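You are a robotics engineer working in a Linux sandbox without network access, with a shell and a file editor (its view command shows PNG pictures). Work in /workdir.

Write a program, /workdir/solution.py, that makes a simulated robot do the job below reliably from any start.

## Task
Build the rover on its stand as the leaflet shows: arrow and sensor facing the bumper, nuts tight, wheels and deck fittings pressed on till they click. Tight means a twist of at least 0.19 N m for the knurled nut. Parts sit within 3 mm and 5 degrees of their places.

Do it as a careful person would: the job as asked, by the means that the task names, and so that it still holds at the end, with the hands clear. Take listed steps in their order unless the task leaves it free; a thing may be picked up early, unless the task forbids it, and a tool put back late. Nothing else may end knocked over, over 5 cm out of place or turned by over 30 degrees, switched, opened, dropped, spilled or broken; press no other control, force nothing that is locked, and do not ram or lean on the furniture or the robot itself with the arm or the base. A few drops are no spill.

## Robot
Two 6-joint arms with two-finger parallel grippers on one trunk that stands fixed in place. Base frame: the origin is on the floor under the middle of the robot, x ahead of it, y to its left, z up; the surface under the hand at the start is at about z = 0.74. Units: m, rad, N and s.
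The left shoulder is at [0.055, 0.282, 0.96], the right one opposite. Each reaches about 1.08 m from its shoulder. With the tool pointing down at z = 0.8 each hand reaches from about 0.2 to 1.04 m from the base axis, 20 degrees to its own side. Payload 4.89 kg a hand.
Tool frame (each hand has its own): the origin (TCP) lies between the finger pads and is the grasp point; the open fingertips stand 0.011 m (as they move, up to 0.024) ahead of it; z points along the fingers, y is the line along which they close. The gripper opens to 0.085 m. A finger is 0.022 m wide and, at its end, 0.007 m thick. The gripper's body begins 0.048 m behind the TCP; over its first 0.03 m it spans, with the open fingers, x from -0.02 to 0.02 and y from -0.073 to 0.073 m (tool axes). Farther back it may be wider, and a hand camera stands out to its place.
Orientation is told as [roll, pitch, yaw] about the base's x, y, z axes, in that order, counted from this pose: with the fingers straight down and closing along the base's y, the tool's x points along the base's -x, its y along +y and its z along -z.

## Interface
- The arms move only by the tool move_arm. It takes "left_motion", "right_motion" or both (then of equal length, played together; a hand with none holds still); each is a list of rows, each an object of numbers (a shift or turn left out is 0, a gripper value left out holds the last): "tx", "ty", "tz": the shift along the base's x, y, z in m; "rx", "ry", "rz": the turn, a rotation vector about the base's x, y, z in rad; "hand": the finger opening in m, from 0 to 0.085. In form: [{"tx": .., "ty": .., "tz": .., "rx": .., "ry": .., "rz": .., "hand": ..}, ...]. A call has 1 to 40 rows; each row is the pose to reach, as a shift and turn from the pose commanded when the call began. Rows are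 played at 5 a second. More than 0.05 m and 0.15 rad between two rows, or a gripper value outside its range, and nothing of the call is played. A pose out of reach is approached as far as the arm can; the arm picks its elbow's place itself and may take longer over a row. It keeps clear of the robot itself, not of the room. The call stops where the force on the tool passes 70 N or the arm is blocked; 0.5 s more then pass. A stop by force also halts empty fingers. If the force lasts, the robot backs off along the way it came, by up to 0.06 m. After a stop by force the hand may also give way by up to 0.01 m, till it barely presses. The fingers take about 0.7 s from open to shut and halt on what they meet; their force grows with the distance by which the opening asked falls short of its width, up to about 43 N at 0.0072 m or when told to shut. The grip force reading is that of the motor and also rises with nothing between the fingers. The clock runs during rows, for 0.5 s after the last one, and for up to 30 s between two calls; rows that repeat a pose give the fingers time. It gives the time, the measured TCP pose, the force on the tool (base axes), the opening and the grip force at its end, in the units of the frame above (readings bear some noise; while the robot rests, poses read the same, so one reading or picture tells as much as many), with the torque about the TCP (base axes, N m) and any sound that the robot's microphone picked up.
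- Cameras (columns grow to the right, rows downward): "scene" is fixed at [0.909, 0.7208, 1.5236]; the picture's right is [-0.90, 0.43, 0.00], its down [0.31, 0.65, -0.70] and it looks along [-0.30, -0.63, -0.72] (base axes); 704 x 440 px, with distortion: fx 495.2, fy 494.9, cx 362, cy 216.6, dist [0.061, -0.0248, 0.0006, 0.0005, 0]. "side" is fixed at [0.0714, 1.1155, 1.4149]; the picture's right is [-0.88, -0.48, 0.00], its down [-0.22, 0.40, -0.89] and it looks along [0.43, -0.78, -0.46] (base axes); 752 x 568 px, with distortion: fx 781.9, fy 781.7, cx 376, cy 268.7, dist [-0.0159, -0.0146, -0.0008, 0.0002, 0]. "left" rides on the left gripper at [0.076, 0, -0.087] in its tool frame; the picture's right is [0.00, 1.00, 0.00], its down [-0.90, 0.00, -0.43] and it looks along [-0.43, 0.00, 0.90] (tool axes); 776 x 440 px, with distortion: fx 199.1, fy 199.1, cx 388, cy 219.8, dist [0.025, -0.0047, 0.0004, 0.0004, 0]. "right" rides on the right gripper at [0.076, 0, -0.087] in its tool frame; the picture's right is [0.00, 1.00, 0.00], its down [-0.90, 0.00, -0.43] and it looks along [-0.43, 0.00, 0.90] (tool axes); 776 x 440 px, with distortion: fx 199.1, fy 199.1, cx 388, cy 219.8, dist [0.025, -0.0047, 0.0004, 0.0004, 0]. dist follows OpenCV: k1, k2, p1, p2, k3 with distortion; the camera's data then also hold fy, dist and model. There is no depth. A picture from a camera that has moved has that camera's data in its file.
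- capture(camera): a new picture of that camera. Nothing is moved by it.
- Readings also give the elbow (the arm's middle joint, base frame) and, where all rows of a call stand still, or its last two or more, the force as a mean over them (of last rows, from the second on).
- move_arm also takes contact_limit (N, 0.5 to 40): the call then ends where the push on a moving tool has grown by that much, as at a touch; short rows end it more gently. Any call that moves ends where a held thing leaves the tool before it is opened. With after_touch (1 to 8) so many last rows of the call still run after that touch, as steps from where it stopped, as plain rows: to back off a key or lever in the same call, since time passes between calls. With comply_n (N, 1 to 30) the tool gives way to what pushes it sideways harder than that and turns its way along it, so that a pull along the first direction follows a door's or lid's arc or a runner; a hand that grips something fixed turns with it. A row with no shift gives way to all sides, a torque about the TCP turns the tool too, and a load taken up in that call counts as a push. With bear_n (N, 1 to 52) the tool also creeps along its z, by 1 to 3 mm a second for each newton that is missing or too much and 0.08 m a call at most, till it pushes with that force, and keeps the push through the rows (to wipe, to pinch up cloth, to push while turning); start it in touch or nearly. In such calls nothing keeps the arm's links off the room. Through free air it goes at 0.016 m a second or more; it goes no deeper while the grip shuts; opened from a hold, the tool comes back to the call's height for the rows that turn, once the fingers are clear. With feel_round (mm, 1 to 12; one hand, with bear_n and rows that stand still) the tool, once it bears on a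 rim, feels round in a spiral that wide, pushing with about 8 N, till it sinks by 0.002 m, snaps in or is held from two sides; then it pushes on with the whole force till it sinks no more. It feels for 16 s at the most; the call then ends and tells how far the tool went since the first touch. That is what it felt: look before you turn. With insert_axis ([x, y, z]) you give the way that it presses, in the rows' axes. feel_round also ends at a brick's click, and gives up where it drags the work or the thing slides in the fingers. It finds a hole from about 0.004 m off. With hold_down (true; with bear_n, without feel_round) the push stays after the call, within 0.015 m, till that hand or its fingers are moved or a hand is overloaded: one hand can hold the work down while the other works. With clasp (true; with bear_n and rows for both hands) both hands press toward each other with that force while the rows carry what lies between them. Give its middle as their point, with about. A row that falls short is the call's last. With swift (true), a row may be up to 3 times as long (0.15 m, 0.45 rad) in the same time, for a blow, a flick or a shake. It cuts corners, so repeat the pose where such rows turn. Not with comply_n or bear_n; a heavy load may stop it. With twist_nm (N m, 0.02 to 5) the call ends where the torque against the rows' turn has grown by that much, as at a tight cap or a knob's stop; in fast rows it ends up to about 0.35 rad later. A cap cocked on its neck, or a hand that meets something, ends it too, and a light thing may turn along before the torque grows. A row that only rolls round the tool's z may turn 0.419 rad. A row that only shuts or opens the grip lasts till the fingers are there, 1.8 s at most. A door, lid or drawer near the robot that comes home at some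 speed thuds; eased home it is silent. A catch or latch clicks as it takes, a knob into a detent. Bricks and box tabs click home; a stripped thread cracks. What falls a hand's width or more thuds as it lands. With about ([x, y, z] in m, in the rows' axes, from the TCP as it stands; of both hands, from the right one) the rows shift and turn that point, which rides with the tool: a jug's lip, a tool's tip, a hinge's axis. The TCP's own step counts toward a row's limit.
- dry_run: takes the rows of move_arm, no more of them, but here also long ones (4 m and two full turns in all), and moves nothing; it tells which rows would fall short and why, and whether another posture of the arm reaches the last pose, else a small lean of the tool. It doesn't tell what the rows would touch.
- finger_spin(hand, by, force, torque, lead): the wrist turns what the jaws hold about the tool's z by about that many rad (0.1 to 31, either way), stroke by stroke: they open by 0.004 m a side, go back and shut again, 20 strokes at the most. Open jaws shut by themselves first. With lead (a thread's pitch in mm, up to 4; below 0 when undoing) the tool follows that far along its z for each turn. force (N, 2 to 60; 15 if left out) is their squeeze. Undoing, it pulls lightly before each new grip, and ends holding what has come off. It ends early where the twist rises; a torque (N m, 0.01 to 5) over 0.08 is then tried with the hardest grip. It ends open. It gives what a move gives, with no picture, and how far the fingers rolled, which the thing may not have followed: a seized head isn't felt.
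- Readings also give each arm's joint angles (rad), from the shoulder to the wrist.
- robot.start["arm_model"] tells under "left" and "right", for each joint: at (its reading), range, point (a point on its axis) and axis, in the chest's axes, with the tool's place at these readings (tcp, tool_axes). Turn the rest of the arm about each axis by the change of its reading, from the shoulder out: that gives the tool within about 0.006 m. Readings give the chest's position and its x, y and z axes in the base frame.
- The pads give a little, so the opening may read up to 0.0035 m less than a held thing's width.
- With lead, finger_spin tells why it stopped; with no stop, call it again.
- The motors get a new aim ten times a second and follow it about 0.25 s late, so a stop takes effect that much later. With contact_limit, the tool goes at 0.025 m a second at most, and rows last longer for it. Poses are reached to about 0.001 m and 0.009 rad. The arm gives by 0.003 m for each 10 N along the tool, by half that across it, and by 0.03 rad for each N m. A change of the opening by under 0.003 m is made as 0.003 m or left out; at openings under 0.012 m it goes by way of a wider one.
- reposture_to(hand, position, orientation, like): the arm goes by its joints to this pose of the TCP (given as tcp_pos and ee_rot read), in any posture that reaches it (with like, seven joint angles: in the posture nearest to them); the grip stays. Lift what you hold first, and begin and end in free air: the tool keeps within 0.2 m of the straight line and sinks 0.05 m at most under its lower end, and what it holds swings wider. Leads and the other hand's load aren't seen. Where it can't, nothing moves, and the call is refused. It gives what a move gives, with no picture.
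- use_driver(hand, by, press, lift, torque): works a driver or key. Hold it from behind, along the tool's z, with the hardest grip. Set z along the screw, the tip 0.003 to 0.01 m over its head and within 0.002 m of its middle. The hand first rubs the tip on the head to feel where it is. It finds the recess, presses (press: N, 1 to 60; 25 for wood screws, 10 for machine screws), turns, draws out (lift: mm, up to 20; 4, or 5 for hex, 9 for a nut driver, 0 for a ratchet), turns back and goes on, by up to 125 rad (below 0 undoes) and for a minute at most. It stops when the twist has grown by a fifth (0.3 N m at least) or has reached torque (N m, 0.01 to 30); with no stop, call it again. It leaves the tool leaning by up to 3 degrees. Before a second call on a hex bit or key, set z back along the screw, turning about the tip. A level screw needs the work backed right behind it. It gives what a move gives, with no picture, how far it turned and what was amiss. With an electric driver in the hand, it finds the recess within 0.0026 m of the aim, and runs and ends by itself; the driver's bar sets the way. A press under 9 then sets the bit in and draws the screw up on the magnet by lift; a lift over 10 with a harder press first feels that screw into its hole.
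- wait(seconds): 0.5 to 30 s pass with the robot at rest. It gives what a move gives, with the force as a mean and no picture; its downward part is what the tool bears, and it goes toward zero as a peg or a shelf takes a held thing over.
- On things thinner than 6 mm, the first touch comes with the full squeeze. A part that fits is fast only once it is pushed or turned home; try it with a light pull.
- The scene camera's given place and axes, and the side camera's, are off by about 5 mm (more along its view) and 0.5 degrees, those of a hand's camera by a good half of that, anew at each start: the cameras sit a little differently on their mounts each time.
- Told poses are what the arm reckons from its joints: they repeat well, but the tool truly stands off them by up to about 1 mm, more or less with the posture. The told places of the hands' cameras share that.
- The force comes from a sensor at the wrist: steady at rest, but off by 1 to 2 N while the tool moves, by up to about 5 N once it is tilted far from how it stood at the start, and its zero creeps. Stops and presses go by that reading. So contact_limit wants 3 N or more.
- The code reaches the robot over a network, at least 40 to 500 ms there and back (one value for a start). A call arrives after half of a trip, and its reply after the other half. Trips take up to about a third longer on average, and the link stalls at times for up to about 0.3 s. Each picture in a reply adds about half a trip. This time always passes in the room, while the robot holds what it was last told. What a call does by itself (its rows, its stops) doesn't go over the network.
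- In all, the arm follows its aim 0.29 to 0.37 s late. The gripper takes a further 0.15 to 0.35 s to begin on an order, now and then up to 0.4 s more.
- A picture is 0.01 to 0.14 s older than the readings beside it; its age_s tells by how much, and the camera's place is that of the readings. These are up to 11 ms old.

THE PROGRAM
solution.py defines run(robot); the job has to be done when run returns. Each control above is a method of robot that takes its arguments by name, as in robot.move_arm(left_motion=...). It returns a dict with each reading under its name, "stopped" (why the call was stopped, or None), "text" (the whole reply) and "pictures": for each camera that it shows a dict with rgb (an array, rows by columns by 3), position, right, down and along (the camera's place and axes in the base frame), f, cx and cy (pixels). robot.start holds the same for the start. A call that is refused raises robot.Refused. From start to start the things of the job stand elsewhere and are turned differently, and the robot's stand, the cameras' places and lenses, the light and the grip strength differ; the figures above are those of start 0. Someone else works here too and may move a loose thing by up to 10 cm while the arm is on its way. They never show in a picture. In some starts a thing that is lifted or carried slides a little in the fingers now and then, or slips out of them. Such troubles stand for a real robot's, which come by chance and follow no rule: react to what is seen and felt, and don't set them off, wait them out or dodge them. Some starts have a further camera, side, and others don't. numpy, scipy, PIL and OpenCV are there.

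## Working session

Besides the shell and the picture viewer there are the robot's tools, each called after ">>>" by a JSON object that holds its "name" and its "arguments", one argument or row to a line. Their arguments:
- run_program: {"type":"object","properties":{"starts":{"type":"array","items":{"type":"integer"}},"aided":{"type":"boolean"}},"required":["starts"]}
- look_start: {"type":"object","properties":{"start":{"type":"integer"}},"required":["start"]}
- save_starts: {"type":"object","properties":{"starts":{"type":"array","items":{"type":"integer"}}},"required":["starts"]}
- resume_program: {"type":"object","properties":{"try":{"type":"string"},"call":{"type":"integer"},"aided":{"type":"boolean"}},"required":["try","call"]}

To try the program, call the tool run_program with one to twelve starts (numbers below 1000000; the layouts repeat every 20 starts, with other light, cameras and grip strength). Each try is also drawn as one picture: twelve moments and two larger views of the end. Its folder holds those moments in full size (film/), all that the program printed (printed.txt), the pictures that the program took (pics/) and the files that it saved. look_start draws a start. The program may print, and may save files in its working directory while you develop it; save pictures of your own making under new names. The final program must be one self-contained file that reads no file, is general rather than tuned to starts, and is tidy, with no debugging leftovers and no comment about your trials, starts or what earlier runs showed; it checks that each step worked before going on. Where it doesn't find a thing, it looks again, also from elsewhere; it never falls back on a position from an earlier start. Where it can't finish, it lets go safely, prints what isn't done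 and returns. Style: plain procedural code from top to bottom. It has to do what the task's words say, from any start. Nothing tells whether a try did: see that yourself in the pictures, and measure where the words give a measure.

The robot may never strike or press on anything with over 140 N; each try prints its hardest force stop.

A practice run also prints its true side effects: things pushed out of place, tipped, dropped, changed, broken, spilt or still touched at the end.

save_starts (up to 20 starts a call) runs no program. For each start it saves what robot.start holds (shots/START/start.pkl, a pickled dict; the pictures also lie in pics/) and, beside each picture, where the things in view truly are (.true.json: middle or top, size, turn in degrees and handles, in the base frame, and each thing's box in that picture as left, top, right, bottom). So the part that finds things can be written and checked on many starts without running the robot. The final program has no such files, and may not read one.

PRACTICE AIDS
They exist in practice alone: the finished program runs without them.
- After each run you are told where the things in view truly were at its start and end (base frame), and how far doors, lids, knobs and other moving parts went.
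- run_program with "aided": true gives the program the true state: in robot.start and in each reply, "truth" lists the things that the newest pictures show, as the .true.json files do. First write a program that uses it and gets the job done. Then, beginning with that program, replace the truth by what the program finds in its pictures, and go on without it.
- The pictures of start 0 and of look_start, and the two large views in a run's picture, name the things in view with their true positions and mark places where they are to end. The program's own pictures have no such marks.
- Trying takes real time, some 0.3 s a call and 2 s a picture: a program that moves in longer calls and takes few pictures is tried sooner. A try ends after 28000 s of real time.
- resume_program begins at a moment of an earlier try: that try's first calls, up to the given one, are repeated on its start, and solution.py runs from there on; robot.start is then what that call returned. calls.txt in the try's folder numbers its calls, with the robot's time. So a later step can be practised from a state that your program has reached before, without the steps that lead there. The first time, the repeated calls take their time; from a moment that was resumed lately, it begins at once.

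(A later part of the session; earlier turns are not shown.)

```bash
cd /workdir; cat src/a_head.py src/b_shapes.py src/c_arm.py
```

```text
from itertools import product

import cv2
import numpy as np
from scipy.linalg import block_diag
from scipy.ndimage import gaussian_filter, maximum_filter
from scipy.spatial.transform import Rotation

MM = 0.001
X, Y, Z = np.eye(3)
TABLE = 0.74
WOOD = np.array([185, 152, 108])

# The materials' colours in hundredths: how often each brightness of SHADES comes up, the redness and the
# yellowness at that brightness, and the spread of these two. "floor" is the bench and the card trays.
SHADES = (3.0, 3.6, 4.1, 4.5, 4.9, 5.25, 5.6)
COLOURS = {
    "floor": [(1, 4, 10, 34, 41, 9, 1), (26, 31, 25, 23, 21, 13, 3), (17, 50, 42, 37, 35, 25, 6), (4, 7)],
    "black": [(35, 45, 16, 4, 0, 0, 0), (10, 7, 3, 6, 6, 5, 4), (9, 5, 0, 6, 7, 6, 4), (6, 8)],
    "grey": [(8, 12, 25, 33, 20, 2, 0), (8, 7, 7, 6, 4, 3, 2), (8, 7, 7, 5, 2, 1, 0), (6, 10)],
    "white": [(0, 0, 7, 22, 20, 38, 13), (10, 10, 16, 17, 9, 5, 0), (14, 22, 28, 29, 13, 7, -2), (4, 6)],
    "steel": [(0, 3, 8, 19, 38, 22, 10), (8, 10, 12, 15, 9, 4, 1), (12, 20, 25, 26, 13, 5, 1), (5, 7)],
    "red": [(3, 17, 44, 30, 5, 1, 0), (91, 136, 124, 100, 56, 30, 10), (-3, 14, 17, 9, 4, 2, 1), (16, 6)],
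    "yellow": [(1, 8, 13, 19, 48, 10, 1), (45, 41, 30, 26, 16, 11, 2), (21, 92, 136, 134, 114, 55, 10), (4, 20)],
    "brass": [(0, 10, 45, 25, 8, 9, 3), (68, 55, 41, 35, 21, 11, 0), (33, 88, 121, 105, 83, 69, 2), (5, 17)],
    "orange": [(0, 4, 24, 52, 15, 4, 1), (79, 81, 76, 61, 44, 29, 5), (57, 75, 122, 140, 72, 32, 10), (6, 20)],
    "green": [(2, 13, 50, 27, 5, 2, 1), (-50, -79, -64, -25, -12, 0, 1), (40, 70, 63, 52, 32, 15, 10), (25, 12)],
    "teal": [(3, 15, 39, 37, 6, 0, 0), (-35, -88, -115, -106, -46, -20, -5), (21, 12, 5, 3, 6, 4, 3), (20, 5)],
    "blue": [(5, 10, 11, 36, 25, 10, 3), (-10, -23, -37, -60, -35, -7, -2), (-25, -48, -62, -71, -49, -20, -5), (13, 11)],
}
FLOOR = 0


# ---------------------------------------------------------------- poses (4 x 4 matrices)

def pose(at=(0, 0, 0), turn=(0, 0, 0)):
    """Pose from a place and either a rotation vector or a rotation matrix."""
    out = np.eye(4)
    out[:3, :3] = turn if np.ndim(turn) == 2 else Rotation.from_rotvec(turn).as_matrix()
    out[:3, 3] = at
    return out


def inverse(frame):
    return pose(-frame[:3, :3].T @ frame[:3, 3], frame[:3, :3].T)


def apply(frame, points):
    return np.asarray(points) @ frame[:3, :3].T + frame[:3, 3]


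def shifted(frame, by):
    return pose(frame[:3, 3] + by, frame[:3, :3])


def nudged(frame, step):
    """The frame shifted by step[:3] and turned about its own origin by step[3:], in base axes."""
    return pose(frame[:3, 3] + step[:3], (Rotation.from_rotvec(step[3:]) * Rotation.from_matrix(frame[:3, :3])).as_matrix())


def turn_about(point, turn):
    """The pose that turns things about a point by a rotation vector."""
    return pose(point, turn) @ pose(-np.asarray(point))


def step_between(start, end):
    turn = Rotation.from_matrix(end[:3, :3] @ start[:3, :3].T).as_rotvec()
    return np.r_[end[:3, 3] - start[:3, 3], turn]


def length(vector):
    return float(np.linalg.norm(vector))


def unit(vectors):
    return vectors / np.maximum(np.linalg.norm(vectors, axis=-1, keepdims=True), 1e-12)


def angle(a, b):
    return float(np.arccos(np.clip(unit(a) @ unit(b), -1, 1)))


def turn_between(a, b):
    """The rotation vector of the shortest turn from one direction to another."""
    return unit(np.cross(a, b) + 1e-12 * X) * angle(a, b)


# ---------------------------------------------------------------- shapes (given in mm)

def solid(colour, low, high, is_round=False):
    """A convex solid between two rings of corners: its planes and its edges."""
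    low, high = np.array(low, float) * MM, np.array(high, float) * MM
    n = len(low)
    this, following = np.arange(n), np.roll(np.arange(n), -1)
    middle = (low.mean(0) + high.mean(0)) / 2
    cap = np.cross(low[1] - low[0], low[2] - low[1])
    normals = unit(np.vstack([np.cross(low[following] - low, high - low), cap, cap]))
    anchors = np.vstack([low, low[0], high[0]])
    normals *= np.sign(((anchors - middle) * normals).sum(1))[:, None]
    return {"colour": list(COLOURS).index(colour), "normals": normals, "offsets": (normals * anchors).sum(1),
            "corners": np.vstack([low, high]),
            "starts": np.vstack([low, high, low[following]]),
            "ends": np.vstack([low[following], high[following], high[following]]),
            "faces": np.c_[np.tile(this, 3), np.r_[np.full(n, n), np.full(n, n + 1), following]],
            "smooth": np.r_[np.zeros(2 * n, bool), np.full(n, is_round)]}


def prism(colour, outline, span, axis=2, is_round=False, taper=1.0):
    """An outline drawn out along one axis; the outline's coordinates are the two next axes."""
    outline = np.array(outline, float)
    centre = outline.mean(0)
    rings = [np.roll(np.c_[centre + (outline - centre) * scale, np.full(len(outline), level)], axis - 2, 1)
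             for scale, level in zip((1.0, taper), span)]
    return solid(colour, *rings, is_round)


def box(colour, *spans):
    """A box from three spans; a single number stands for a span of that much to either side."""
    x, y, z = [(-span, span) if np.isscalar(span) else span for span in spans]
    return prism(colour, [(x[0], y[0]), (x[1], y[0]), (x[1], y[1]), (x[0], y[1])], z)


def rod(colour, radius, span, at=(0, 0), axis=2, end_radius=None):
    turns = np.linspace(0, 2 * np.pi, 12 if radius < 5 else 20 if radius < 15 else 36, endpoint=False)
    outline = at + np.c_[np.cos(turns), np.sin(turns)] * radius / np.cos(turns[1] / 2) ** 0.5
    return prism(colour, outline, span, axis, True, (end_radius or radius) / radius)


def placed(part, frame):
    """A solid carried into another frame."""
    normals = part["normals"] @ frame[:3, :3].T
    return dict(part, normals=normals, offsets=part["offsets"] + normals @ frame[:3, 3],
                **{key: apply(frame, part[key]) for key in ("corners", "starts", "ends")})


def depths(shape, points):
    """How far each point lies outside each solid of the shape (below 0: inside)."""
    return np.maximum.reduceat(points @ shape["normals"].T - shape["offsets"], shape["first"], 1)


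def skin_points(part, spacing):
    """Points spread over the faces of one solid, with their normals."""
    points, normals = [], []
    for normal, offset in zip(part["normals"], part["offsets"]):
        corners = part["corners"][np.abs(part["corners"] @ normal - offset) < 1e-6]
        along = unit(corners[1] - corners[0])
        axes = np.array([along, np.cross(normal, along)])
        flat = corners @ axes.T
        lines = []
        for low, high in zip(flat.min(0), flat.max(0)):
            count = int((high - low) / spacing + 0.5) or 1
            lines.append(low + (high - low) * (np.arange(count) + 0.5) / count)
        grid = np.stack(np.meshgrid(*lines), -1).reshape(-1, 2) @ axes + normal * offset
        grid = grid[(grid @ part["normals"].T - part["offsets"]).max(1) < 1e-6]
        points.append(grid)
        normals.append(np.tile(normal, (len(grid), 1)))
    return np.vstack(points), np.vstack(normals)


def make_shape(solids, spacing=2.0):
    """Join solids into one shape with points on its edges and on its skin."""
    def joined(key):
        return np.concatenate([part[key] for part in solids])

    first = np.cumsum([0] + [len(part["offsets"]) for part in solids])[:-1]
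    starts, runs = joined("starts"), joined("ends") - joined("starts")
    counts = np.maximum(1, np.round(np.linalg.norm(runs, axis=1) / (spacing * MM))).astype(int)
    edge = np.repeat(np.arange(len(starts)), counts)
    share = np.concatenate([(np.arange(count) + 0.5) / count for count in counts])
    corners = joined("corners")
    centre = (corners.min(0) + corners.max(0)) / 2
    shape = {"solids": solids, "normals": joined("normals"), "offsets": joined("offsets"), "first": first,
             "colours": np.array([part["colour"] for part in solids]), "corners": corners, "centre": centre,
             "radius": np.linalg.norm(corners - centre, axis=1).max(), "spacing": spacing * MM,
             "edge points": starts[edge] + runs[edge] * share[:, None], "edge ways": unit(runs)[edge],
             "edge faces": np.vstack([part["faces"] + at for part, at in zip(solids, first)])[edge],
             "edge smooth": joined("smooth")[edge],
             "edge solid": np.repeat(np.arange(len(solids)), [len(part["starts"]) for part in solids])[edge]}
    skins = [skin_points(part, 1.5 * spacing * MM) for part in solids]
    points, normals = (np.vstack(column) for column in zip(*skins))
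    colours = np.repeat(shape["colours"], [len(skin[0]) for skin in skins])
    outer = depths(shape, points + normals * 0.02 * MM).min(1) > 0
    shape.update({"skin": points[outer], "skin normals": normals[outer], "skin colours": colours[outer]})
    return shape


def cast(shape, origins, ways):
    """Where rays first meet the shape (in lengths of their ways; inf for a miss), and on which solid."""
    slope = ways @ shape["normals"].T
    slope[np.abs(slope) < 1e-12] = 1e-12
    reach = (shape["offsets"] - origins @ shape["normals"].T) / slope
    enter = np.maximum.reduceat(np.where(slope < 0, reach, -np.inf), shape["first"], -1)
    leave = np.minimum.reduceat(np.where(slope > 0, reach, np.inf), shape["first"], -1)
    enter[(enter > leave) | (leave < 0)] = np.inf
    return enter.min(-1), enter.argmin(-1)


def chassis_solids():
    """Chassis on its stand. Origin: top middle of the plate; x points away from the bumper."""
    solids = [box("red", 88, 55.2, (-3, 0)), box("black", (-98.7, -88), 49, (4, 15.2)),
              box("red", (-88, -85.4), 45, (0, 12)), box("black", 88.6, 41.7, (-25, -3))]
    for end in (1, -1):
        axle, post = end * 53.5, (end * 78, 0)
        solids += [rod("steel", 6, (0, 27), post), rod("steel", 3, (27, 41.3), post),
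                   rod("steel", 3, (41.3, 44.5), post, end_radius=2),
                   box("red", (axle - 16.5, axle + 16.5), 2.8, (0, 11)),
                   box("red", (end * 16.7, end * 19.3), 10, (0, 6)),
                   box("red", 10, (end * 36, end * 38.6), (0, 6)),
                   box("black", 15.2, (end * 55.3, end * 61.2), (-25, 0))]
        for side in (1, -1):
            solids.append(box("red", (axle - 16.4, axle + 16.4), (side * 53.3, side * 55.8), (0, 7.8)))
            solids += [box("red", (axle + wall * 13.8, axle + wall * 16.4), (side * 29, side * 53.3), (0, 7.8))
                       for wall in (1, -1)]
    return solids


def deck_solids():
    """Origin: middle of the top face; the arrow points along -x."""
    face = (-0.5, 0.05)
    return [box("white", 88.1, 28.1, (-8, 0)), prism("red", [(-53.4, -10), (-53.4, 10), (-64.7, 0)], face),
            rod("black", 3.2, face, (78, 0)), rod("black", 3.2, face, (-78, 0)),
            rod("black", 2.9, face, (44, 17)), rod("black", 4.9, face, (44, -15)),
            box("black", (12.7, 17.3), 7.9, face), box("black", (-13.3, -8.7), 15.9, face),
            box("black", (-45, -35), 5, face)]


def bin_solids():
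    """The bin beside the trays, with its cloth."""
    return [box("grey", 158, (side * 119, side * 124), (0, 85)) for side in (1, -1)] + [
        box("grey", (end * 153, end * 158), 124, (0, 85)) for end in (1, -1)] + [
        box("grey", 153, 119, (0, 3)), rod("blue", 90, (3, 62), (-5, 10), end_radius=70)]


SHAPES = {
    "chassis": make_shape(chassis_solids(), 3),
    "deck": make_shape(deck_solids()),
    "bin": make_shape(bin_solids(), 8),
    # In the bin's frame: the walls beside and behind it, and room for the folds of its cloth.
    "walls": make_shape([box("floor", (-900, 300), (-250, -124), (0, 900)), box("blue", 110, 100, (0, 110)),
                         box("floor", (200, 300), (-250, 1200), (0, 900))], 200),
    "leaflet": make_shape([prism("white", [(0, 0), (257, 148.5), (256.5, 149.4), (0, 1)], (-210, 210), axis=1)], 10),
    # Trays: the origin lies between the outer faces of the two gearboxes; y points the shafts' way.
    "left tray": make_shape([box("floor", (-92.5, 167), (-70, 230), (-8.7, 0))], 6),
    "right tray": make_shape([box("floor", (-167, 92.5), (-70, 230), (-8.7, 0)),
                              box("floor", (-149.5, -101.5), (-55, 215.5), (0, 9))], 6),
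    # Motor and wheel: y is the axle, pointing away from the rover.
    "motor": make_shape([box("yellow", 12.65, (-21.2, 0), 12.65), rod("steel", 12.6, (-43.6, -21.2), axis=1),
                         rod("black", 12.3, (-47.5, -43.6), axis=1), rod("brass", 4.1, (0, 7.6), axis=1),
                         rod("steel", 2.3, (7.6, 17), axis=1), rod("steel", 2.3, (17, 20), axis=1, end_radius=1)]),
    "wheel": make_shape([rod("black", 27.85, (-8.3, 8.3), axis=1), rod("white", 18.8, (-8.8, 8.8), axis=1),
                         rod("blue", 8.9, (8.8, 10), axis=1), rod("black", 2.7, (-8.85, -8), axis=1)], 3),
    "battery": make_shape([box("blue", 15.4, 34.3, 11.9)], 3),
    "nut": make_shape([rod("brass", 12.4, (-1.9, 7.5)), rod("brass", 5.7, (-7.5, -1.9)),
                       rod("black", 3.3, (-7.55, 7.55))], 1.5),
    # Deck fittings: the origin comes to lie on the deck's top, z points up.
    "board": make_shape([box("black", 18.1, 24.1, (0, 11.2)), box("green", 18.1, 24.1, (11.2, 12.8)),
                         box("steel", (-5.8, 6.2), (11.5, 24.8), (12.8, 18.8)),
                         box("black", (-5.9, 6.5), (-9, 3.4), (12.8, 13.8)),
                         rod("steel", 2.8, (12.8, 17.7), (-9.7, -16.8)), rod("steel", 2.8, (12.8, 17.7), (-2.6, -16.8)),
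                         box("black", (11, 15), 7.5, (-7.2, 0)), box("black", (-15, -11), 15.5, (-7.2, 0))]),
    "sensor": make_shape([box("teal", 7.75, 7.75, (0, 42.3)), box("teal", (-5.6, 8.4), 22.5, (42.3, 64.9)),
                          box("teal", 4.7, 4.7, (-7.2, 0))]
                         + [rod(colour, radius, span, (side * 12, 53.6), axis=0) for side in (1, -1)
                            for colour, radius, span in (("steel", 8, (-13.9, -5.6)), ("black", 6.3, (-14, -13)))]),
    "antenna": make_shape([rod("black", 6.3, (0, 24)), rod("black", 3.8, (24, 78.5), end_radius=2.6),
                           rod("black", 2.7, (-7.2, 0))]),
    "beacon": make_shape([rod("black", 4.4, (-7.2, 0)), rod("black", 9.3, (0, 5.2)), rod("orange", 9.05, (5.2, 22.5)),
                          rod("orange", 9.05, (22.5, 25.7), end_radius=7),
                          rod("orange", 7, (25.7, 27.8), end_radius=3)], 1.5),
}

# The turns that leave a part looking the same: their axis and their number.
SYMMETRY = {"motor": (Y, 4), "battery": (Z, 2), "wheel": (Y, 360), "nut": (Z, 360), "antenna": (Z, 360), "beacon": (Z, 360)}


def twins(kind, at):
    """All the poses in which a part looks as it does in this one."""
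    axis, count = SYMMETRY.get(kind, (Z, 1))
    return at @ np.array([pose(turn=axis * 2 * np.pi * number / count) for number in range(count)])


def nearest_twin(kind, at, like):
    options = twins(kind, at)
    return options[np.argmax((options[:, :3, :3] * like[:3, :3]).sum((1, 2)))]


def fingertip(opening):
    """How far the fingertips stand ahead of the TCP; the fingers swing forward as they shut."""
    return np.sqrt(0.0575 ** 2 - (opening / 2 - 0.0055) ** 2) - 0.033


def gripper_shape(opening, whole=True):
    """The gripper in its tool frame; not whole: only what its own camera can see."""
    key = ("gripper", round(opening / MM), whole)
    if key not in SHAPES:
        half, tip = key[1] / 2, fingertip(opening) / MM
        knuckle = (63 + min(7, half * 0.3), -64 - half * 0.61)
        solids = [prism("black", [(-30, -48), (30, -48), (42, -80), (36, -97), (-36, -97), (-42, -80)], (-19, 19), 0)]
        for side in (1, -1):
            link = [(half + 2, tip - 38), (half + 13.5, tip - 38), (half + 32, tip - 47),
                    (knuckle[0], knuckle[1] + 4), (knuckle[0] - 4, knuckle[1] - 6), (8, -85)]
            link = cv2.convexHull(np.float32(link) * np.float32([side, 1]))[:, 0]
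            solids += [box("black", 11, (side * half, side * (half + 7)), (tip - 38, tip)),
                       box("black", 11, (side * (half + 7), side * (half + 13.5)), (tip - 40, tip - 6.5)),
                       prism("black", link, (-19, 19), 0)]
        solids.append(rod("black", 38, (-170, -97)))
        if whole:
            solids += [box("black", (62, 99), 22, (-118, -81)), box("black", (35, 70), 10, (-128, -100)),
                       box("black", (-56, -30), 22, (-123, -81)), rod("black", 42, (-240, -170))]
        SHAPES[key] = make_shape(solids, 4)
    return SHAPES[key]


# ---------------------------------------------------------------- moving the arms

HANDS = {"left": 1, "right": -1}
OTHER = {"left": "right", "right": "left"}
DOWN = np.diag([-1.0, 1.0, -1.0])
CAMERA_MOUNT = pose((0.0763, 0, -0.0868), unit(np.array([[0, 1, 0], [-0.9028, 0, -0.4301], [-0.4301, 0, 0.9028]])).T)
OPEN = 0.085


def upright(at, spin=0.0, lean=(0, 0, 0)):
    """A tool pose: fingers down, spun about the vertical, then leaned by a rotation vector."""
    return pose(at, (Rotation.from_rotvec(lean) * Rotation.from_rotvec(Z * spin)).as_matrix() @ DOWN)


def read_tool(job, hand):
    reply = job["reply"]
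    turn = Rotation.from_euler("xyz", reply[hand + "_ee_rot"]).as_matrix() @ DOWN
    return pose(reply[hand + "_tcp_pos"], turn)


def read_force(job, hand):
    return np.array(job["reply"][hand + "_force"])


def read_opening(job, hand):
    return job["reply"][hand + "_opening"]


def arm_frames(model, joints):
    """Points and axes of the joints, and the tool's pose, for these joint angles."""
    carried, points, axes = pose(model["chest"]), [], []
    for point, axis, change in zip(model["point"], model["axis"], joints - model["at"]):
        points.append(apply(carried, point))
        axes.append(carried[:3, :3] @ axis)
        turn = cv2.Rodrigues(axis * change)[0]
        carried = carried @ pose(point - turn @ point, turn)
    return np.array(points), np.array(axes), carried @ pose(model["tcp"], model["tool_axes"].T)


def solve_joints(model, goal, joints):
    """Joint angles near the given ones that bring the tool to the goal, or None."""
    for _ in range(12):
        points, axes, tool = arm_frames(model, joints)
        error = step_between(tool, goal)
        if length(error) < 1e-3:
            free = model["range"][:, 1] > model["range"][:, 0]
            room = np.minimum(joints - model["range"][:, 0], model["range"][:, 1] - joints)
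            bent = 0.2 < joints[3] < 2.65 and abs(np.sin(joints[5])) > 0.3
            return joints if bent and room[free].min() > 0.04 else None
        jacobian = np.c_[np.cross(axes, tool[:3, 3] - points), axes].T
        step = jacobian.T @ np.linalg.solve(jacobian @ jacobian.T + 1e-5 * np.eye(6), error)
        joints = joints + step * min(1.0, 0.6 / np.abs(step).max())
    return None


def spin_and_lean(model, tool):
    """Undo upright(); the spin is counted the way round that the wrist can follow."""
    lean = turn_between(-Z, tool[:3, 2])
    level = Rotation.from_rotvec(-lean).as_matrix() @ tool[:3, :3] @ DOWN
    out = tool[:3, 3] - 0.24 * tool[:3, 2] - model["point"][0]
    bearing = np.arctan2(out[1], out[0]) + np.sign(model["point"][0, 1]) * 0.135 / length(out[:2])
    unrolled = np.cross((-np.sin(bearing), np.cos(bearing), 0), tool[:3, 2]) @ tool[:3, :3]
    guess = bearing + np.arctan2(unrolled[1], unrolled[0])
    return guess + (np.arctan2(level[1, 0], level[0, 0]) - guess + np.pi) % (2 * np.pi) - np.pi, lean


def way_between(model, start, goal, stride=0.045, turn_stride=0.13):
    """Evenly spaced tool poses along the straight way to the goal, the goal included."""
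    ends = [np.hstack([tool[:3, 3], *spin_and_lean(model, tool)]) for tool in (start, goal)]
    change = ends[1] - ends[0]
    count = int(max(length(change[:3]) / stride, (abs(change[3]) + length(change[4:])) / turn_stride)) + 1
    stages = [ends[0] + change * (i + 1) / count for i in range(count)]
    return [upright(stage[:3], stage[3], stage[4:]) for stage in stages]


def joints_at(job, hand, goal):
    """The arm's joint angles at a tool pose, or None if it is out of reach."""
    model = job[hand]["model"]
    joints = model["at"]
    for tool in way_between(model, arm_frames(model, joints)[2], goal, 0.4, 1.0):
        joints = solve_joints(model, tool, joints) if joints is not None else None
    return joints


def rows_for(aim, tools):
    return [dict(zip(("tx", "ty", "tz", "rx", "ry", "rz"), map(float, step_between(aim, tool)))) for tool in tools]


def call(job, control, **arguments):
    """Run one control of the robot, keep its readings and count the clicks it heard."""
    try:
        reply = getattr(job["robot"], control)(**arguments)
    except job["robot"].Refused as refusal:
        print(f"The robot refused {control}: {refusal}")
        reply = {"stopped": "refused", "text": ""}
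    job["reply"] = {**job["reply"], **reply}
    for line in reply["text"].splitlines():
        if line.startswith("heard"):
            job["clicks"] += line.count("snap") + line.count("click") - line.count("pop")
    return job["reply"]


def correct_aim(job, hand):
    """Keep the record of the commanded pose true to where the unloaded tool stands."""
    error = step_between(job[hand]["aim"], read_tool(job, hand))
    is_off = length(error[:3]) > 1.8 * MM or length(error[3:]) > 0.012
    job[hand]["aim"] = nudged(job[hand]["aim"], error * (1.0 if is_off else 0.25))
    return not is_off


def play(job, hand, tools, opening=None, **options):
    """Lead the tool through these poses. Returns False if it was stopped on the way."""
    arm = job[hand]
    while tools:
        rows = rows_for(arm["aim"], tools[:40])
        count = next((i for i, row in enumerate(rows) if length([row["rx"], row["ry"], row["rz"]]) > 2.4), len(rows))
        if opening is not None:
            rows[0]["hand"], opening = float(opening), None
        start, arm["aim"] = arm["aim"], tools[count - 1]
        if call(job, "move_arm", **{hand + "_motion": rows[:count]}, **options)["stopped"]:
            line, tool = unit(arm["aim"][:3, 3] - start[:3, 3]), read_tool(job, hand)
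            on_line = shifted(start, line * ((tool[:3, 3] - start[:3, 3]) @ line))
            near = np.abs(step_between(on_line, tool)).max() < 0.01
            arm["aim"] = on_line if near else tool
            return False
        tools = tools[count:]
    return True


def move(job, hand, goal, opening=None, stride=0.045):
    """Go straight to a pose in free air. Returns whether the tool is there."""
    for _ in range(3):
        if not play(job, hand, way_between(job[hand]["model"], job[hand]["aim"], goal, stride), opening):
            return False
        if correct_aim(job, hand):
            return True
        if "out of reach" in job["reply"]["text"]:
            break
    return False


def slide(job, hand, goal, stride, **options):
    """Go straight to a pose slowly, where the tool may touch something. Returns False if stopped."""
    return play(job, hand, way_between(job[hand]["model"], job[hand]["aim"], goal, stride), **options)


def set_fingers(job, hand, opening):
    call(job, "move_arm", **{hand + "_motion": [{"hand": float(min(opening, OPEN))}]})
```

```bash
cd /workdir; cat src/d_pictures.py src/e_fit.py src/f_find.py
```

```text
# ---------------------------------------------------------------- pictures

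def likeness_table():
    """For each of 64 x 64 x 64 colours, how well it goes with each material (log odds; 0 at the best)."""
    red, green, blue = np.log(np.mgrid[2:256:4, 2:256:4, 2:256:4] + 16.0)
    brightness, densities = (red + green + blue) / 3, []
    for *curves, spread in COLOURS.values():
        share, redness, yellowness = (np.interp(brightness, SHADES, curve) for curve in curves)
        off = ((100 * (red - green) - redness) / spread[0]) ** 2 + ((100 * (green - blue) - yellowness) / spread[1]) ** 2
        densities.append(0.0003 + (share + 0.1) / np.prod(spread) / (1 + off / 6) ** 4)
    return np.float32(np.log(np.stack(densities, -1) / np.max(densities, 0)[..., None]))


LIKENESS = likeness_table()


def colour_likeness(rgb):
    cell = np.clip(rgb / 4, 0, 63).astype(int)
    return LIKENESS[cell[..., 0], cell[..., 1], cell[..., 2]]


def colours_at(view, pixels):
    """The picture's colours at a grid of pixels, with the camera's colour cast taken out."""
    return cv2.remap(view["image"], np.float32(pixels), None, cv2.INTER_CUBIC) * view["balance"]


def project(view, points):
    """Pixels of points that are given in the camera's axes."""
    lens = view["lens"]
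    k1, k2, p1, p2 = lens.get("dist", (0, 0, 0, 0))[:4]
    depth = np.maximum(points[..., 2], 1e-3)
    x, y = points[..., 0] / depth, points[..., 1] / depth
    square = np.minimum(x * x + y * y, 6)
    bulge = 1 + square * (k1 + k2 * square)
    return np.stack([lens["cx"] + lens["f"] * (x * bulge + 2 * p1 * x * y + p2 * (square + 2 * x * x)),
                     lens["cy"] + lens.get("fy", lens["f"]) * (y * bulge + 2 * p2 * x * y + p1 * (square + 2 * y * y))], -1)


def in_picture(view, points):
    pixels = project(view, points)
    return (points[..., 2] > 0.03) & (pixels > 6).all(-1) & (pixels < np.array(view["image"].shape[1::-1]) - 7).all(-1)


def camera_pose(job, view):
    arm = job[view["hand"]]
    return shifted(view["told"] @ arm["mount"], arm["shift"])


def tool_pose(job, view):
    return shifted(view["told"] @ inverse(CAMERA_MOUNT), job[view["hand"]]["shift"])


def own_gripper(job, view):
    return {"shape": gripper_shape(view["opening"], whole=False), "pose": tool_pose(job, view)}


def make_view(job, hand, picture):
    axes = Rotation.from_matrix(np.array([picture["right"], picture["down"], picture["along"]]).T).as_matrix()
    return {"hand": hand, "told": pose(picture["position"], axes), "opening": read_opening(job, hand),
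            "lens": picture, "balance": job[hand]["balance"],
            "image": cv2.GaussianBlur(np.float32(picture["rgb"]), (0, 0), 0.6)}


def balance_colours(job, hand, views):
    """Set a camera's colour balance by the bench, which fills most of the space in front of the robot."""
    bench = np.stack(np.mgrid[0.4:0.85:0.01, -0.35:0.45:0.01, TABLE:TABLE + 1], -1).reshape(-1, 3)
    colours = []
    for view in views:
        points = apply(inverse(camera_pose(job, view)), bench)
        columns, rows = project(view, points[in_picture(view, points) & (points[:, 1] < 0)]).astype(int).T
        colours.append(view["image"][rows, columns])
    red, green, blue = np.vstack(colours).T + 1
    wood = (red > green) & (green > blue) & (red < 2.5 * blue) & (green > np.median(green))
    job[hand]["balance"][:] = WOOD / np.median([red[wood], green[wood], blue[wood]], axis=1)


# ---------------------------------------------------------------- fitting a shape to the edges in pictures

def without(things, *left_out):
    return [thing for thing in things if not any(thing is other for other in left_out)]


def nearest_hit(things, origin, ways):
    """Where rays from one point first meet any of the things, and the colour they meet there."""
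    reach, colour = np.full(len(ways), np.inf), np.full(len(ways), FLOOR)
    directions = unit(ways)
    for thing in things:
        shape, local = thing["shape"], inverse(thing["pose"])
        out = apply(thing["pose"], shape["centre"]) - origin
        near = np.flatnonzero(out @ out - np.maximum(directions @ out, 0) ** 2 < shape["radius"] ** 2)
        if len(near):
            hit, solids = cast(shape, apply(local, origin), ways[near] @ local[:3, :3].T)
            first = hit < reach[near]
            reach[near[first]], colour[near[first]] = hit[first], shape["colours"][solids[first]]
    return reach, colour


def visible_edges(job, thing, view, others):
    """The edge points of a thing that a view should show, with the colours on their two sides."""
    shape, camera = thing["shape"], camera_pose(job, view)
    eye = apply(inverse(thing["pose"]), camera[:3, 3])
    facing = (shape["normals"] @ eye > shape["offsets"])[shape["edge faces"]]
    chosen = np.flatnonzero(np.where(shape["edge smooth"], facing[:, 0] != facing[:, 1], facing.any(1)))
    chosen = chosen[in_picture(view, apply(inverse(camera) @ thing["pose"], shape["edge points"][chosen]))]
    rays = shape["edge points"][chosen] - eye
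    aside = unit(np.cross(rays, shape["edge ways"][chosen])) * 0.25 * MM
    rays = np.vstack([rays + aside, rays - aside])
    reach, solids = cast(shape, eye, rays)
    other_reach, other_colour = nearest_hit(others + [own_gripper(job, view)], camera[:3, 3],
                                            rays @ thing["pose"][:3, :3].T)
    colours = np.where(reach < other_reach + 0.01, shape["colours"][solids], other_colour).reshape(2, -1)
    own = (np.isfinite(reach) & (solids == np.tile(shape["edge solid"][chosen], 2))).reshape(2, -1)
    clear = own.any(0) & (np.minimum(reach, other_reach).reshape(2, -1).min(0) > 0.975)
    return {"chosen": chosen[clear], "colours": colours[:, clear], "own": own[:, clear]}


def edge_errors(job, thing, view, edges, reach):
    """Look across each edge for its image, up to reach pixels away.

    Returns the points, their errors in pixels, how these change as the points move, and their weights.
    """
    shape, to_camera = thing["shape"], inverse(camera_pose(job, view))
    points = apply(thing["pose"], shape["edge points"][edges["chosen"]])
    ways = shape["edge ways"][edges["chosen"]] @ thing["pose"][:3, :3].T
    pixels = project(view, apply(to_camera, points))
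    slopes = np.stack([project(view, apply(to_camera, points + axis * 1e-5)) - pixels for axis in (X, Y, Z)], -1) / 1e-5
    along = np.einsum("nij,nj->ni", slopes, ways)
    stretch = np.linalg.norm(along, axis=1) * shape["spacing"]
    along = unit(along)
    across = np.c_[along[:, 1], -along[:, 0]]
    side = np.cross(points - inverse(to_camera)[:3, 3], ways)
    across *= np.sign(np.einsum("ni,nij,nj->n", across, slopes, side))[:, None]

    offsets = np.arange(-reach - 2, reach + 2.01, 0.25)
    line = pixels[:, None] + across[:, None] * offsets[:, None]
    profile = sum(colours_at(view, line + along[:, None] * shift) for shift in (-0.7, 0, 0.7)) / 3
    contrast = np.linalg.norm(profile[:, 10:-4] - profile[:, 4:-10], axis=2)
    low, middle, high = contrast[:, :-2], contrast[:, 1:-1], contrast[:, 2:]
    likeness = colour_likeness(profile)
    rows = np.arange(len(points))
    first, second = (likeness[rows, :, colours] for colours in edges["colours"])
    after, before = np.s_[:, 16:], np.s_[:, :-16]
    differ = edges["colours"][0] != edges["colours"][1]
    agreement = np.where(differ[:, None], (first - second)[after] - (first - second)[before] - 2,
                         np.minimum(first[after], first[before]) + 2)
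    agreement = 1 / (1 + np.exp(-np.clip(agreement, -20, 20)))
    strength = np.clip((middle - 6) / 20, 0, 1) * agreement * ((middle >= low) & (middle >= high))
    best = (strength * middle ** 0.5 * np.exp(-(offsets[8:-8] / reach) ** 2)).argmax(1)
    low, middle, high = low[rows, best], middle[rows, best], high[rows, best]
    errors = offsets[8:-8][best] + 0.25 * np.clip((low - high) / (2 * (low - 2 * middle + high) - 1e-9), -1, 1)
    worth = np.minimum(stretch / 2, 1) * np.where(differ, 1, 0.5 if reach < 2.5 else 0.05)
    return {"points": points, "errors": errors, "slopes": np.einsum("ni,nij->nj", across, slopes),
            "weights": worth * strength[rows, best] / (1 + (2.5 * errors / reach) ** 2) ** 2,
            "expected": worth * differ, "found": strength[rows, best] * np.exp(-errors ** 2 / 2)}


def pose_slopes(terms, about):
    return np.c_[terms["slopes"], np.cross(terms["points"] - about, terms["slopes"])]


def firmness(leeway, axes=np.eye(3)):
    """How firmly a pose is known, from how far it may be off along and about three axes."""
    scale = np.kron(np.eye(2), axes.T) / np.array(leeway)[:, None]
    return scale.T @ scale


def fit_edges(job, things, firm, views, others, reaches=(3, 2, 1.5), hand=None):
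    """Move things onto their edges in the views, and with them the camera of a hand if one is named.

    firm gives the firmness of each thing and then of the camera. Returns the share of each outline that was found.
    """
    prior = block_diag(*firm)
    moved = np.zeros(len(prior))
    for reach in reaches:
        seen = [(number, view, visible_edges(job, thing, view, without(things, thing) + others))
                for number, thing in enumerate(things) for view in views]
        for _ in range(2):
            matrix, vector, found, expected = prior.copy(), -prior @ moved, np.zeros(len(things)), np.full(len(things), 3.0)
            for number, view, edges in seen:
                if len(edges["chosen"]):
                    terms, camera = edge_errors(job, things[number], view, edges, reach), camera_pose(job, view)
                    slopes = np.zeros((len(terms["errors"]), len(prior)))
                    slopes[:, 6 * number:6 * number + 6] = pose_slopes(terms, things[number]["pose"][:3, 3])
                    if view["hand"] == hand:
                        slopes[:, -6:] = -pose_slopes(terms, camera[:3, 3]) @ np.kron(np.eye(2), camera[:3, :3])
                    matrix += slopes.T @ (slopes * terms["weights"][:, None])
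                    vector += slopes.T @ (terms["errors"] * terms["weights"])
                    found[number] += terms["found"] @ terms["expected"]
                    expected[number] += terms["expected"].sum()
            steps = np.linalg.solve(matrix, vector).reshape(-1, 6)
            moved += steps.ravel()
            for thing, step in zip(things, steps):
                thing["pose"] = nudged(thing["pose"], step)
            if hand:
                job[hand]["mount"] = job[hand]["mount"] @ pose(steps[-1, :3], steps[-1, 3:])
    return found / expected


def fit_camera(job, hand, things, views):
    """Find how a hand's camera really sits, from its views of things at rest out of many directions."""
    firm = [firmness([0.01] * 3 + [0.1] * 3)] * (len(things) + 1)
    fit_edges(job, things, firm, [view for view in views if view["hand"] == hand], [], (6, 5, 3, 2, 1.5), hand)


# ---------------------------------------------------------------- finding things

# What to look for: the telling colour, the width of its patch, the sides that may be up, the least match that counts.
ANY_SIDE = [Z, -Z, X, -X, Y, -Y]
LOOKS = {
    "chassis": ("red", 0.1, [Z], 0.65),
    "rover": ("red", 0.1, [Z], 0.65),
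    "leaflet": ("white", 0.15, [Z], 0.4),
    "bin": ("blue", 0.15, [Z], 0.4),
    "deck": ("white", 0.05, [Z], 0.8),
    "motor": ("yellow", 0.02, [Z, Y], 0.6),
    "wheel": ("black", 0.03, [Z, Y, -Y], 0.6),
    "battery": ("blue", 0.03, [Z, X, Y], 0.7),
    "sensor": ("teal", 0.02, ANY_SIDE, 0.55),
    "board": ("green", 0.03, ANY_SIDE, 0.55),
    "beacon": ("orange", 0.016, [Z, X, X + Z], 0.6),
    "nut": ("brass", 0.02, [Z, -Z, X, X + Z], 0.6),
    "antenna": ("black", 0.008, [Z, X], 0.45),
}
STANDING = ("chassis", "rover", "leaflet", "bin")


def make_thing(kind, at):
    return {"kind": kind, "shape": SHAPES[kind], "pose": at}


def centre_of(thing):
    return apply(thing["pose"], thing["shape"]["centre"])


def views_of(job, views, thing, count):
    """The views that show a thing best: near ones with much of it in sight, from differing directions."""
    skin, options = thing["shape"]["skin"], []
    points = apply(thing["pose"], skin[::len(skin) // 30 + 1])
    for view in views:
        camera = camera_pose(job, view)
        rays = points - camera[:3, 3]
        shown = in_picture(view, rays @ camera[:3, :3]) & (nearest_hit([own_gripper(job, view)], camera[:3, 3], rays)[0] > 1)
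        if shown.mean() > 0.3:
            options.append((view, rays.mean(0), shown.mean() ** 3))
    chosen = []
    while options and len(chosen) < count:
        merits = [min([angle(ray, other[1]) + 0.1 for other in chosen] + [0.6]) * share / (ray @ ray)
                  for _, ray, share in options]
        chosen.append(options.pop(int(np.argmax(merits))))
    return [view for view, _, _ in chosen]


def make_patch(job, view, centre, radius, others):
    """A small picture round a point: what each material gains there over what is known to lie behind."""
    camera = camera_pose(job, view)
    out = centre - camera[:3, 3]
    right = unit(np.cross(camera[:3, 1], out))
    frame = pose(camera[:3, 3], np.c_[right, np.cross(unit(out), right), unit(out)])
    half = min(radius / length(out), 1.2)
    size = int(np.clip(2.4 * half * view["lens"]["f"], 24, 96))
    steps = ((np.arange(size) + 0.5) / size * 2 - 1) * half
    rays = np.stack([*np.meshgrid(steps, steps), np.ones((size, size))], -1) @ frame[:3, :3].T
    likeness = colour_likeness(colours_at(view, project(view, rays @ camera[:3, :3]))).reshape(size * size, -1)
    depth, known = nearest_hit(others + [own_gripper(job, view)], camera[:3, 3], rays.reshape(-1, 3))
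    expected = np.maximum(likeness[np.arange(len(known)), known], likeness[:, FLOOR])
    depth[~in_picture(view, rays.reshape(-1, 3) @ camera[:3, :3])] = 0
    return {"from base": inverse(frame), "scale": size / half / 2, "size": size, "depth": depth,
            "gain": np.clip(likeness - np.maximum(expected, -4)[:, None], -3, 3) / 3}


def colour_match(shape, poses, patches):
    """For each pose, how well the colours in the patches bear it out: 1 at the best, below 0 for not at all."""
    stride = len(shape["skin"]) // 400 + 1
    skin, normals, colours = (shape[key][::stride] for key in ("skin", "skin normals", "skin colours"))
    total = np.zeros(len(poses))
    for patch in patches:
        seen = np.float32(patch["from base"] @ poses)
        points = seen[:, :3, :3] @ np.float32(skin.T) + seen[:, :3, 3:]
        facing = np.float32(unit(-np.einsum("nij,ni->nj", seen[:, :3, :3], seen[:, :3, 3]))) @ np.float32(normals.T)
        cell = points[:, :2] * (patch["scale"] / points[:, 2:]) + patch["size"] / 2
        cell = np.clip(cell, 0, patch["size"] - 1).astype(np.int32)
        cell = cell[:, 1] * patch["size"] + cell[:, 0]
        shown = (facing > 0) & (points[:, 2] < patch["depth"][cell] + 4 * MM)
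        total += (patch["gain"][cell, colours] * facing * shown).sum(1)
    sunk = np.maximum(TABLE - 3 * MM - (poses[:, 2, :3] @ skin.T).min(1) - poses[:, 2, 3], 0)
    return total * 4 / len(skin) / max(len(patches), 1) - sunk / 0.03


def resting(kind, centre, up, yaw):
    """The pose of a thing with its middle at a point and one of its own directions pointing up."""
    turn = (Rotation.from_rotvec(Z * yaw) * Rotation.from_rotvec(turn_between(up, Z))).as_matrix()
    return pose(centre - turn @ SHAPES[kind]["centre"], turn)


def set_on_table(kind, at):
    return shifted(at, Z * (TABLE - apply(at, SHAPES[kind]["corners"])[:, 2].min()))


def climb(job, shape, poses, patches, spread, rounds, axes=np.eye(3)):
    """Improve poses by random trials that spread along and about the axes; each round keeps so many of them."""
    scores = colour_match(shape, poses, patches)
    for number, count in enumerate(rounds):
        poses, tries = poses[np.argsort(-scores)[:count]], min(400 // count, 50)
        trials = np.repeat(poses, tries, 0)
        steps = job["random"].normal(size=(len(trials), 6)) * spread * 0.12 ** (number / (len(rounds) - 1))
        steps[::tries] = 0
        centres = trials[:, :3, :3] @ shape["centre"] + trials[:, :3, 3] + steps[:, :3] @ axes.T
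        trials[:, :3, :3] = Rotation.from_rotvec(steps[:, 3:] @ axes.T).as_matrix() @ trials[:, :3, :3]
        trials[:, :3, 3] = centres - trials[:, :3, :3] @ shape["centre"]
        scores = colour_match(shape, trials, patches).reshape(-1, tries)
        poses, scores = trials[np.arange(len(poses)) * tries + scores.argmax(1)], scores.max(1)
    return poses[np.argsort(-scores)]


def refined(job, thing, views, others, patches, leeway, axes=np.eye(3)):
    """A thing fitted to its edges, with its "match" to the views: about 1 for a good one."""
    fit = dict(thing)
    outline, = fit_edges(job, [fit], [firmness(leeway, axes)], views, others)
    return dict(fit, match=outline + colour_match(fit["shape"], fit["pose"][None], patches)[0] / 2)


def patches_round(job, thing, views, others):
    return [make_patch(job, view, centre_of(thing), 1.3 * thing["shape"]["radius"] + 0.015, others) for view in views]


def best_fit(job, guess, views, others):
    """The best fit of a thing near a guessed pose, whichever way it lies."""
    kind, shape, centre = guess["kind"], guess["shape"], centre_of(guess)
    views = views_of(job, views, guess, 5)
    patches = patches_round(job, guess, views, others)
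    stride, tip = 2.5 * MM + 0.08 * shape["radius"], 0.05 if kind == "deck" else 0.25
    spread, leeway = np.array([stride, stride, stride, tip, tip, 0.2]), [0.005] * 3 + [0.3] * 3
    if kind in STANDING:
        spread[2:5], leeway = 0, [0.01, 0.01, 0.001, 0.002, 0.002, 0.2]
    yaws = np.linspace(-0.4, 0.4, 9) if kind == "leaflet" else np.arange(24) * np.pi / 12
    poses = [resting(kind, centre + job["random"].normal(size=3) * spread[:3] / 2, up, yaw)
             for up in LOOKS[kind][2] for yaw in yaws]
    poses = climb(job, shape, np.array(poses), patches, spread, (40, 24, 14, 9, 6, 4, 3, 3, 2))
    starts = [guess["pose"]] if "match" in guess else []
    least = max(0.12, 0.6 * colour_match(shape, poses, patches)[0])
    if least > 0.12:
        half_turns = [turn_about(shape["centre"], axis * np.pi) for axis in (X, Y, Z)]
        turned = [at for at in poses[0] @ half_turns if kind != "leaflet" and (at[2, 2] > 0 or tip > 0.1 and spread[2])]
        turned = [climb(job, shape, at[None], patches, spread / 2, (1,) * 6)[0] for at in turned]
        starts += [at for at in [*poses, *turned] if colour_match(shape, at[None], patches)[0] > least]
    if kind == "battery":
        starts = [at if at[2, 2] > 0 else at @ pose(turn=Y * np.pi) for at in starts]
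    fits = [refined(job, dict(guess, pose=at), views, others, patches, leeway) for at in starts]
    return max(fits, key=lambda fit: fit["match"] - 0.08 * (kind == "nut" and fit["pose"][2, 2] < -0.5),
               default=dict(guess, match=0))


def is_found(fit):
    return fit["match"] > LOOKS[fit["kind"]][3]


def colour_map(job, views, colour, grid):
    """For each point of a grid, the share of the views that show this colour there."""
    total, count = np.zeros(grid.shape[:2]), np.full(grid.shape[:2], 1.0)
    for view in views:
        points = apply(inverse(camera_pose(job, view)), grid)
        weight = (in_picture(view, points) & (points[..., 1] < 0.07 * points[..., 2])) / (points ** 2).sum(-1)
        likeness = colour_likeness(colours_at(view, project(view, points)))
        own = likeness[..., list(COLOURS).index(colour)]
        total += weight * np.clip((own - likeness[..., FLOOR]) / 3, 0, 1) * np.exp(own / 2)
        count += weight
    return total / count


def level_grid(middle, half, height, pitch):
    x, y = np.meshgrid(np.arange(-half[0], half[0], pitch), np.arange(-half[1], half[1], pitch), indexing="ij")
    return np.stack([middle[0] + x, middle[1] + y, np.full(x.shape, TABLE + height)], -1)


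def likely_spots(job, kind, views, others, middle, half):
    """Points in an area where a patch of the kind's colour and size lies, the likeliest first."""
    colour, width = LOOKS[kind][:2]
    pitch, spots = max(3 * MM, width / 10), []
    standing_height = centre_of(make_thing(kind, set_on_table(kind, np.eye(4))))[2] - TABLE
    for height in (standing_height,) if kind in STANDING else (0.018, 0.042, 0.068):
        grid = level_grid(middle, half, height, pitch)
        share = colour_map(job, views, colour, grid)
        merit = gaussian_filter(share, 0.3 * width / pitch) - gaussian_filter(share, width / pitch)
        peaks = (merit == maximum_filter(merit, int(1.5 * width / pitch))) & (merit > 0.03)
        peaks[peaks] = gaps(others, grid[peaks]) > 2 * MM
        spots += zip(merit[peaks], grid[peaks])
    chosen = []
    for _, point in sorted(spots, key=lambda spot: -spot[0]):
        if all(length(point - other) > 0.03 for other in chosen):
            chosen.append(point)
    return chosen


def find(job, kind, views, others, middle, half, count=1):
    """Up to count things of a kind in an area, besides the others that are known; the surest first."""
    found, misses, apart = [], 0, max(0.7 * SHAPES[kind]["radius"], 0.02)

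    def is_new(point):
        return all(length((point - centre_of(thing))[:2]) > apart for thing in found)

    for spot in filter(is_new, likely_spots(job, kind, views, others, middle, half)):
        fit = best_fit(job, make_thing(kind, resting(kind, spot, Z, 0)), views, others)
        if is_found(fit) and is_new(centre_of(fit)):
            found.append(fit)
        else:
            misses += 1
        if misses > count + 3 or sum(thing["match"] > LOOKS[kind][3] + 0.25 for thing in found) >= count:
            break
    return sorted(found, key=lambda thing: -thing["match"])[:count]
```

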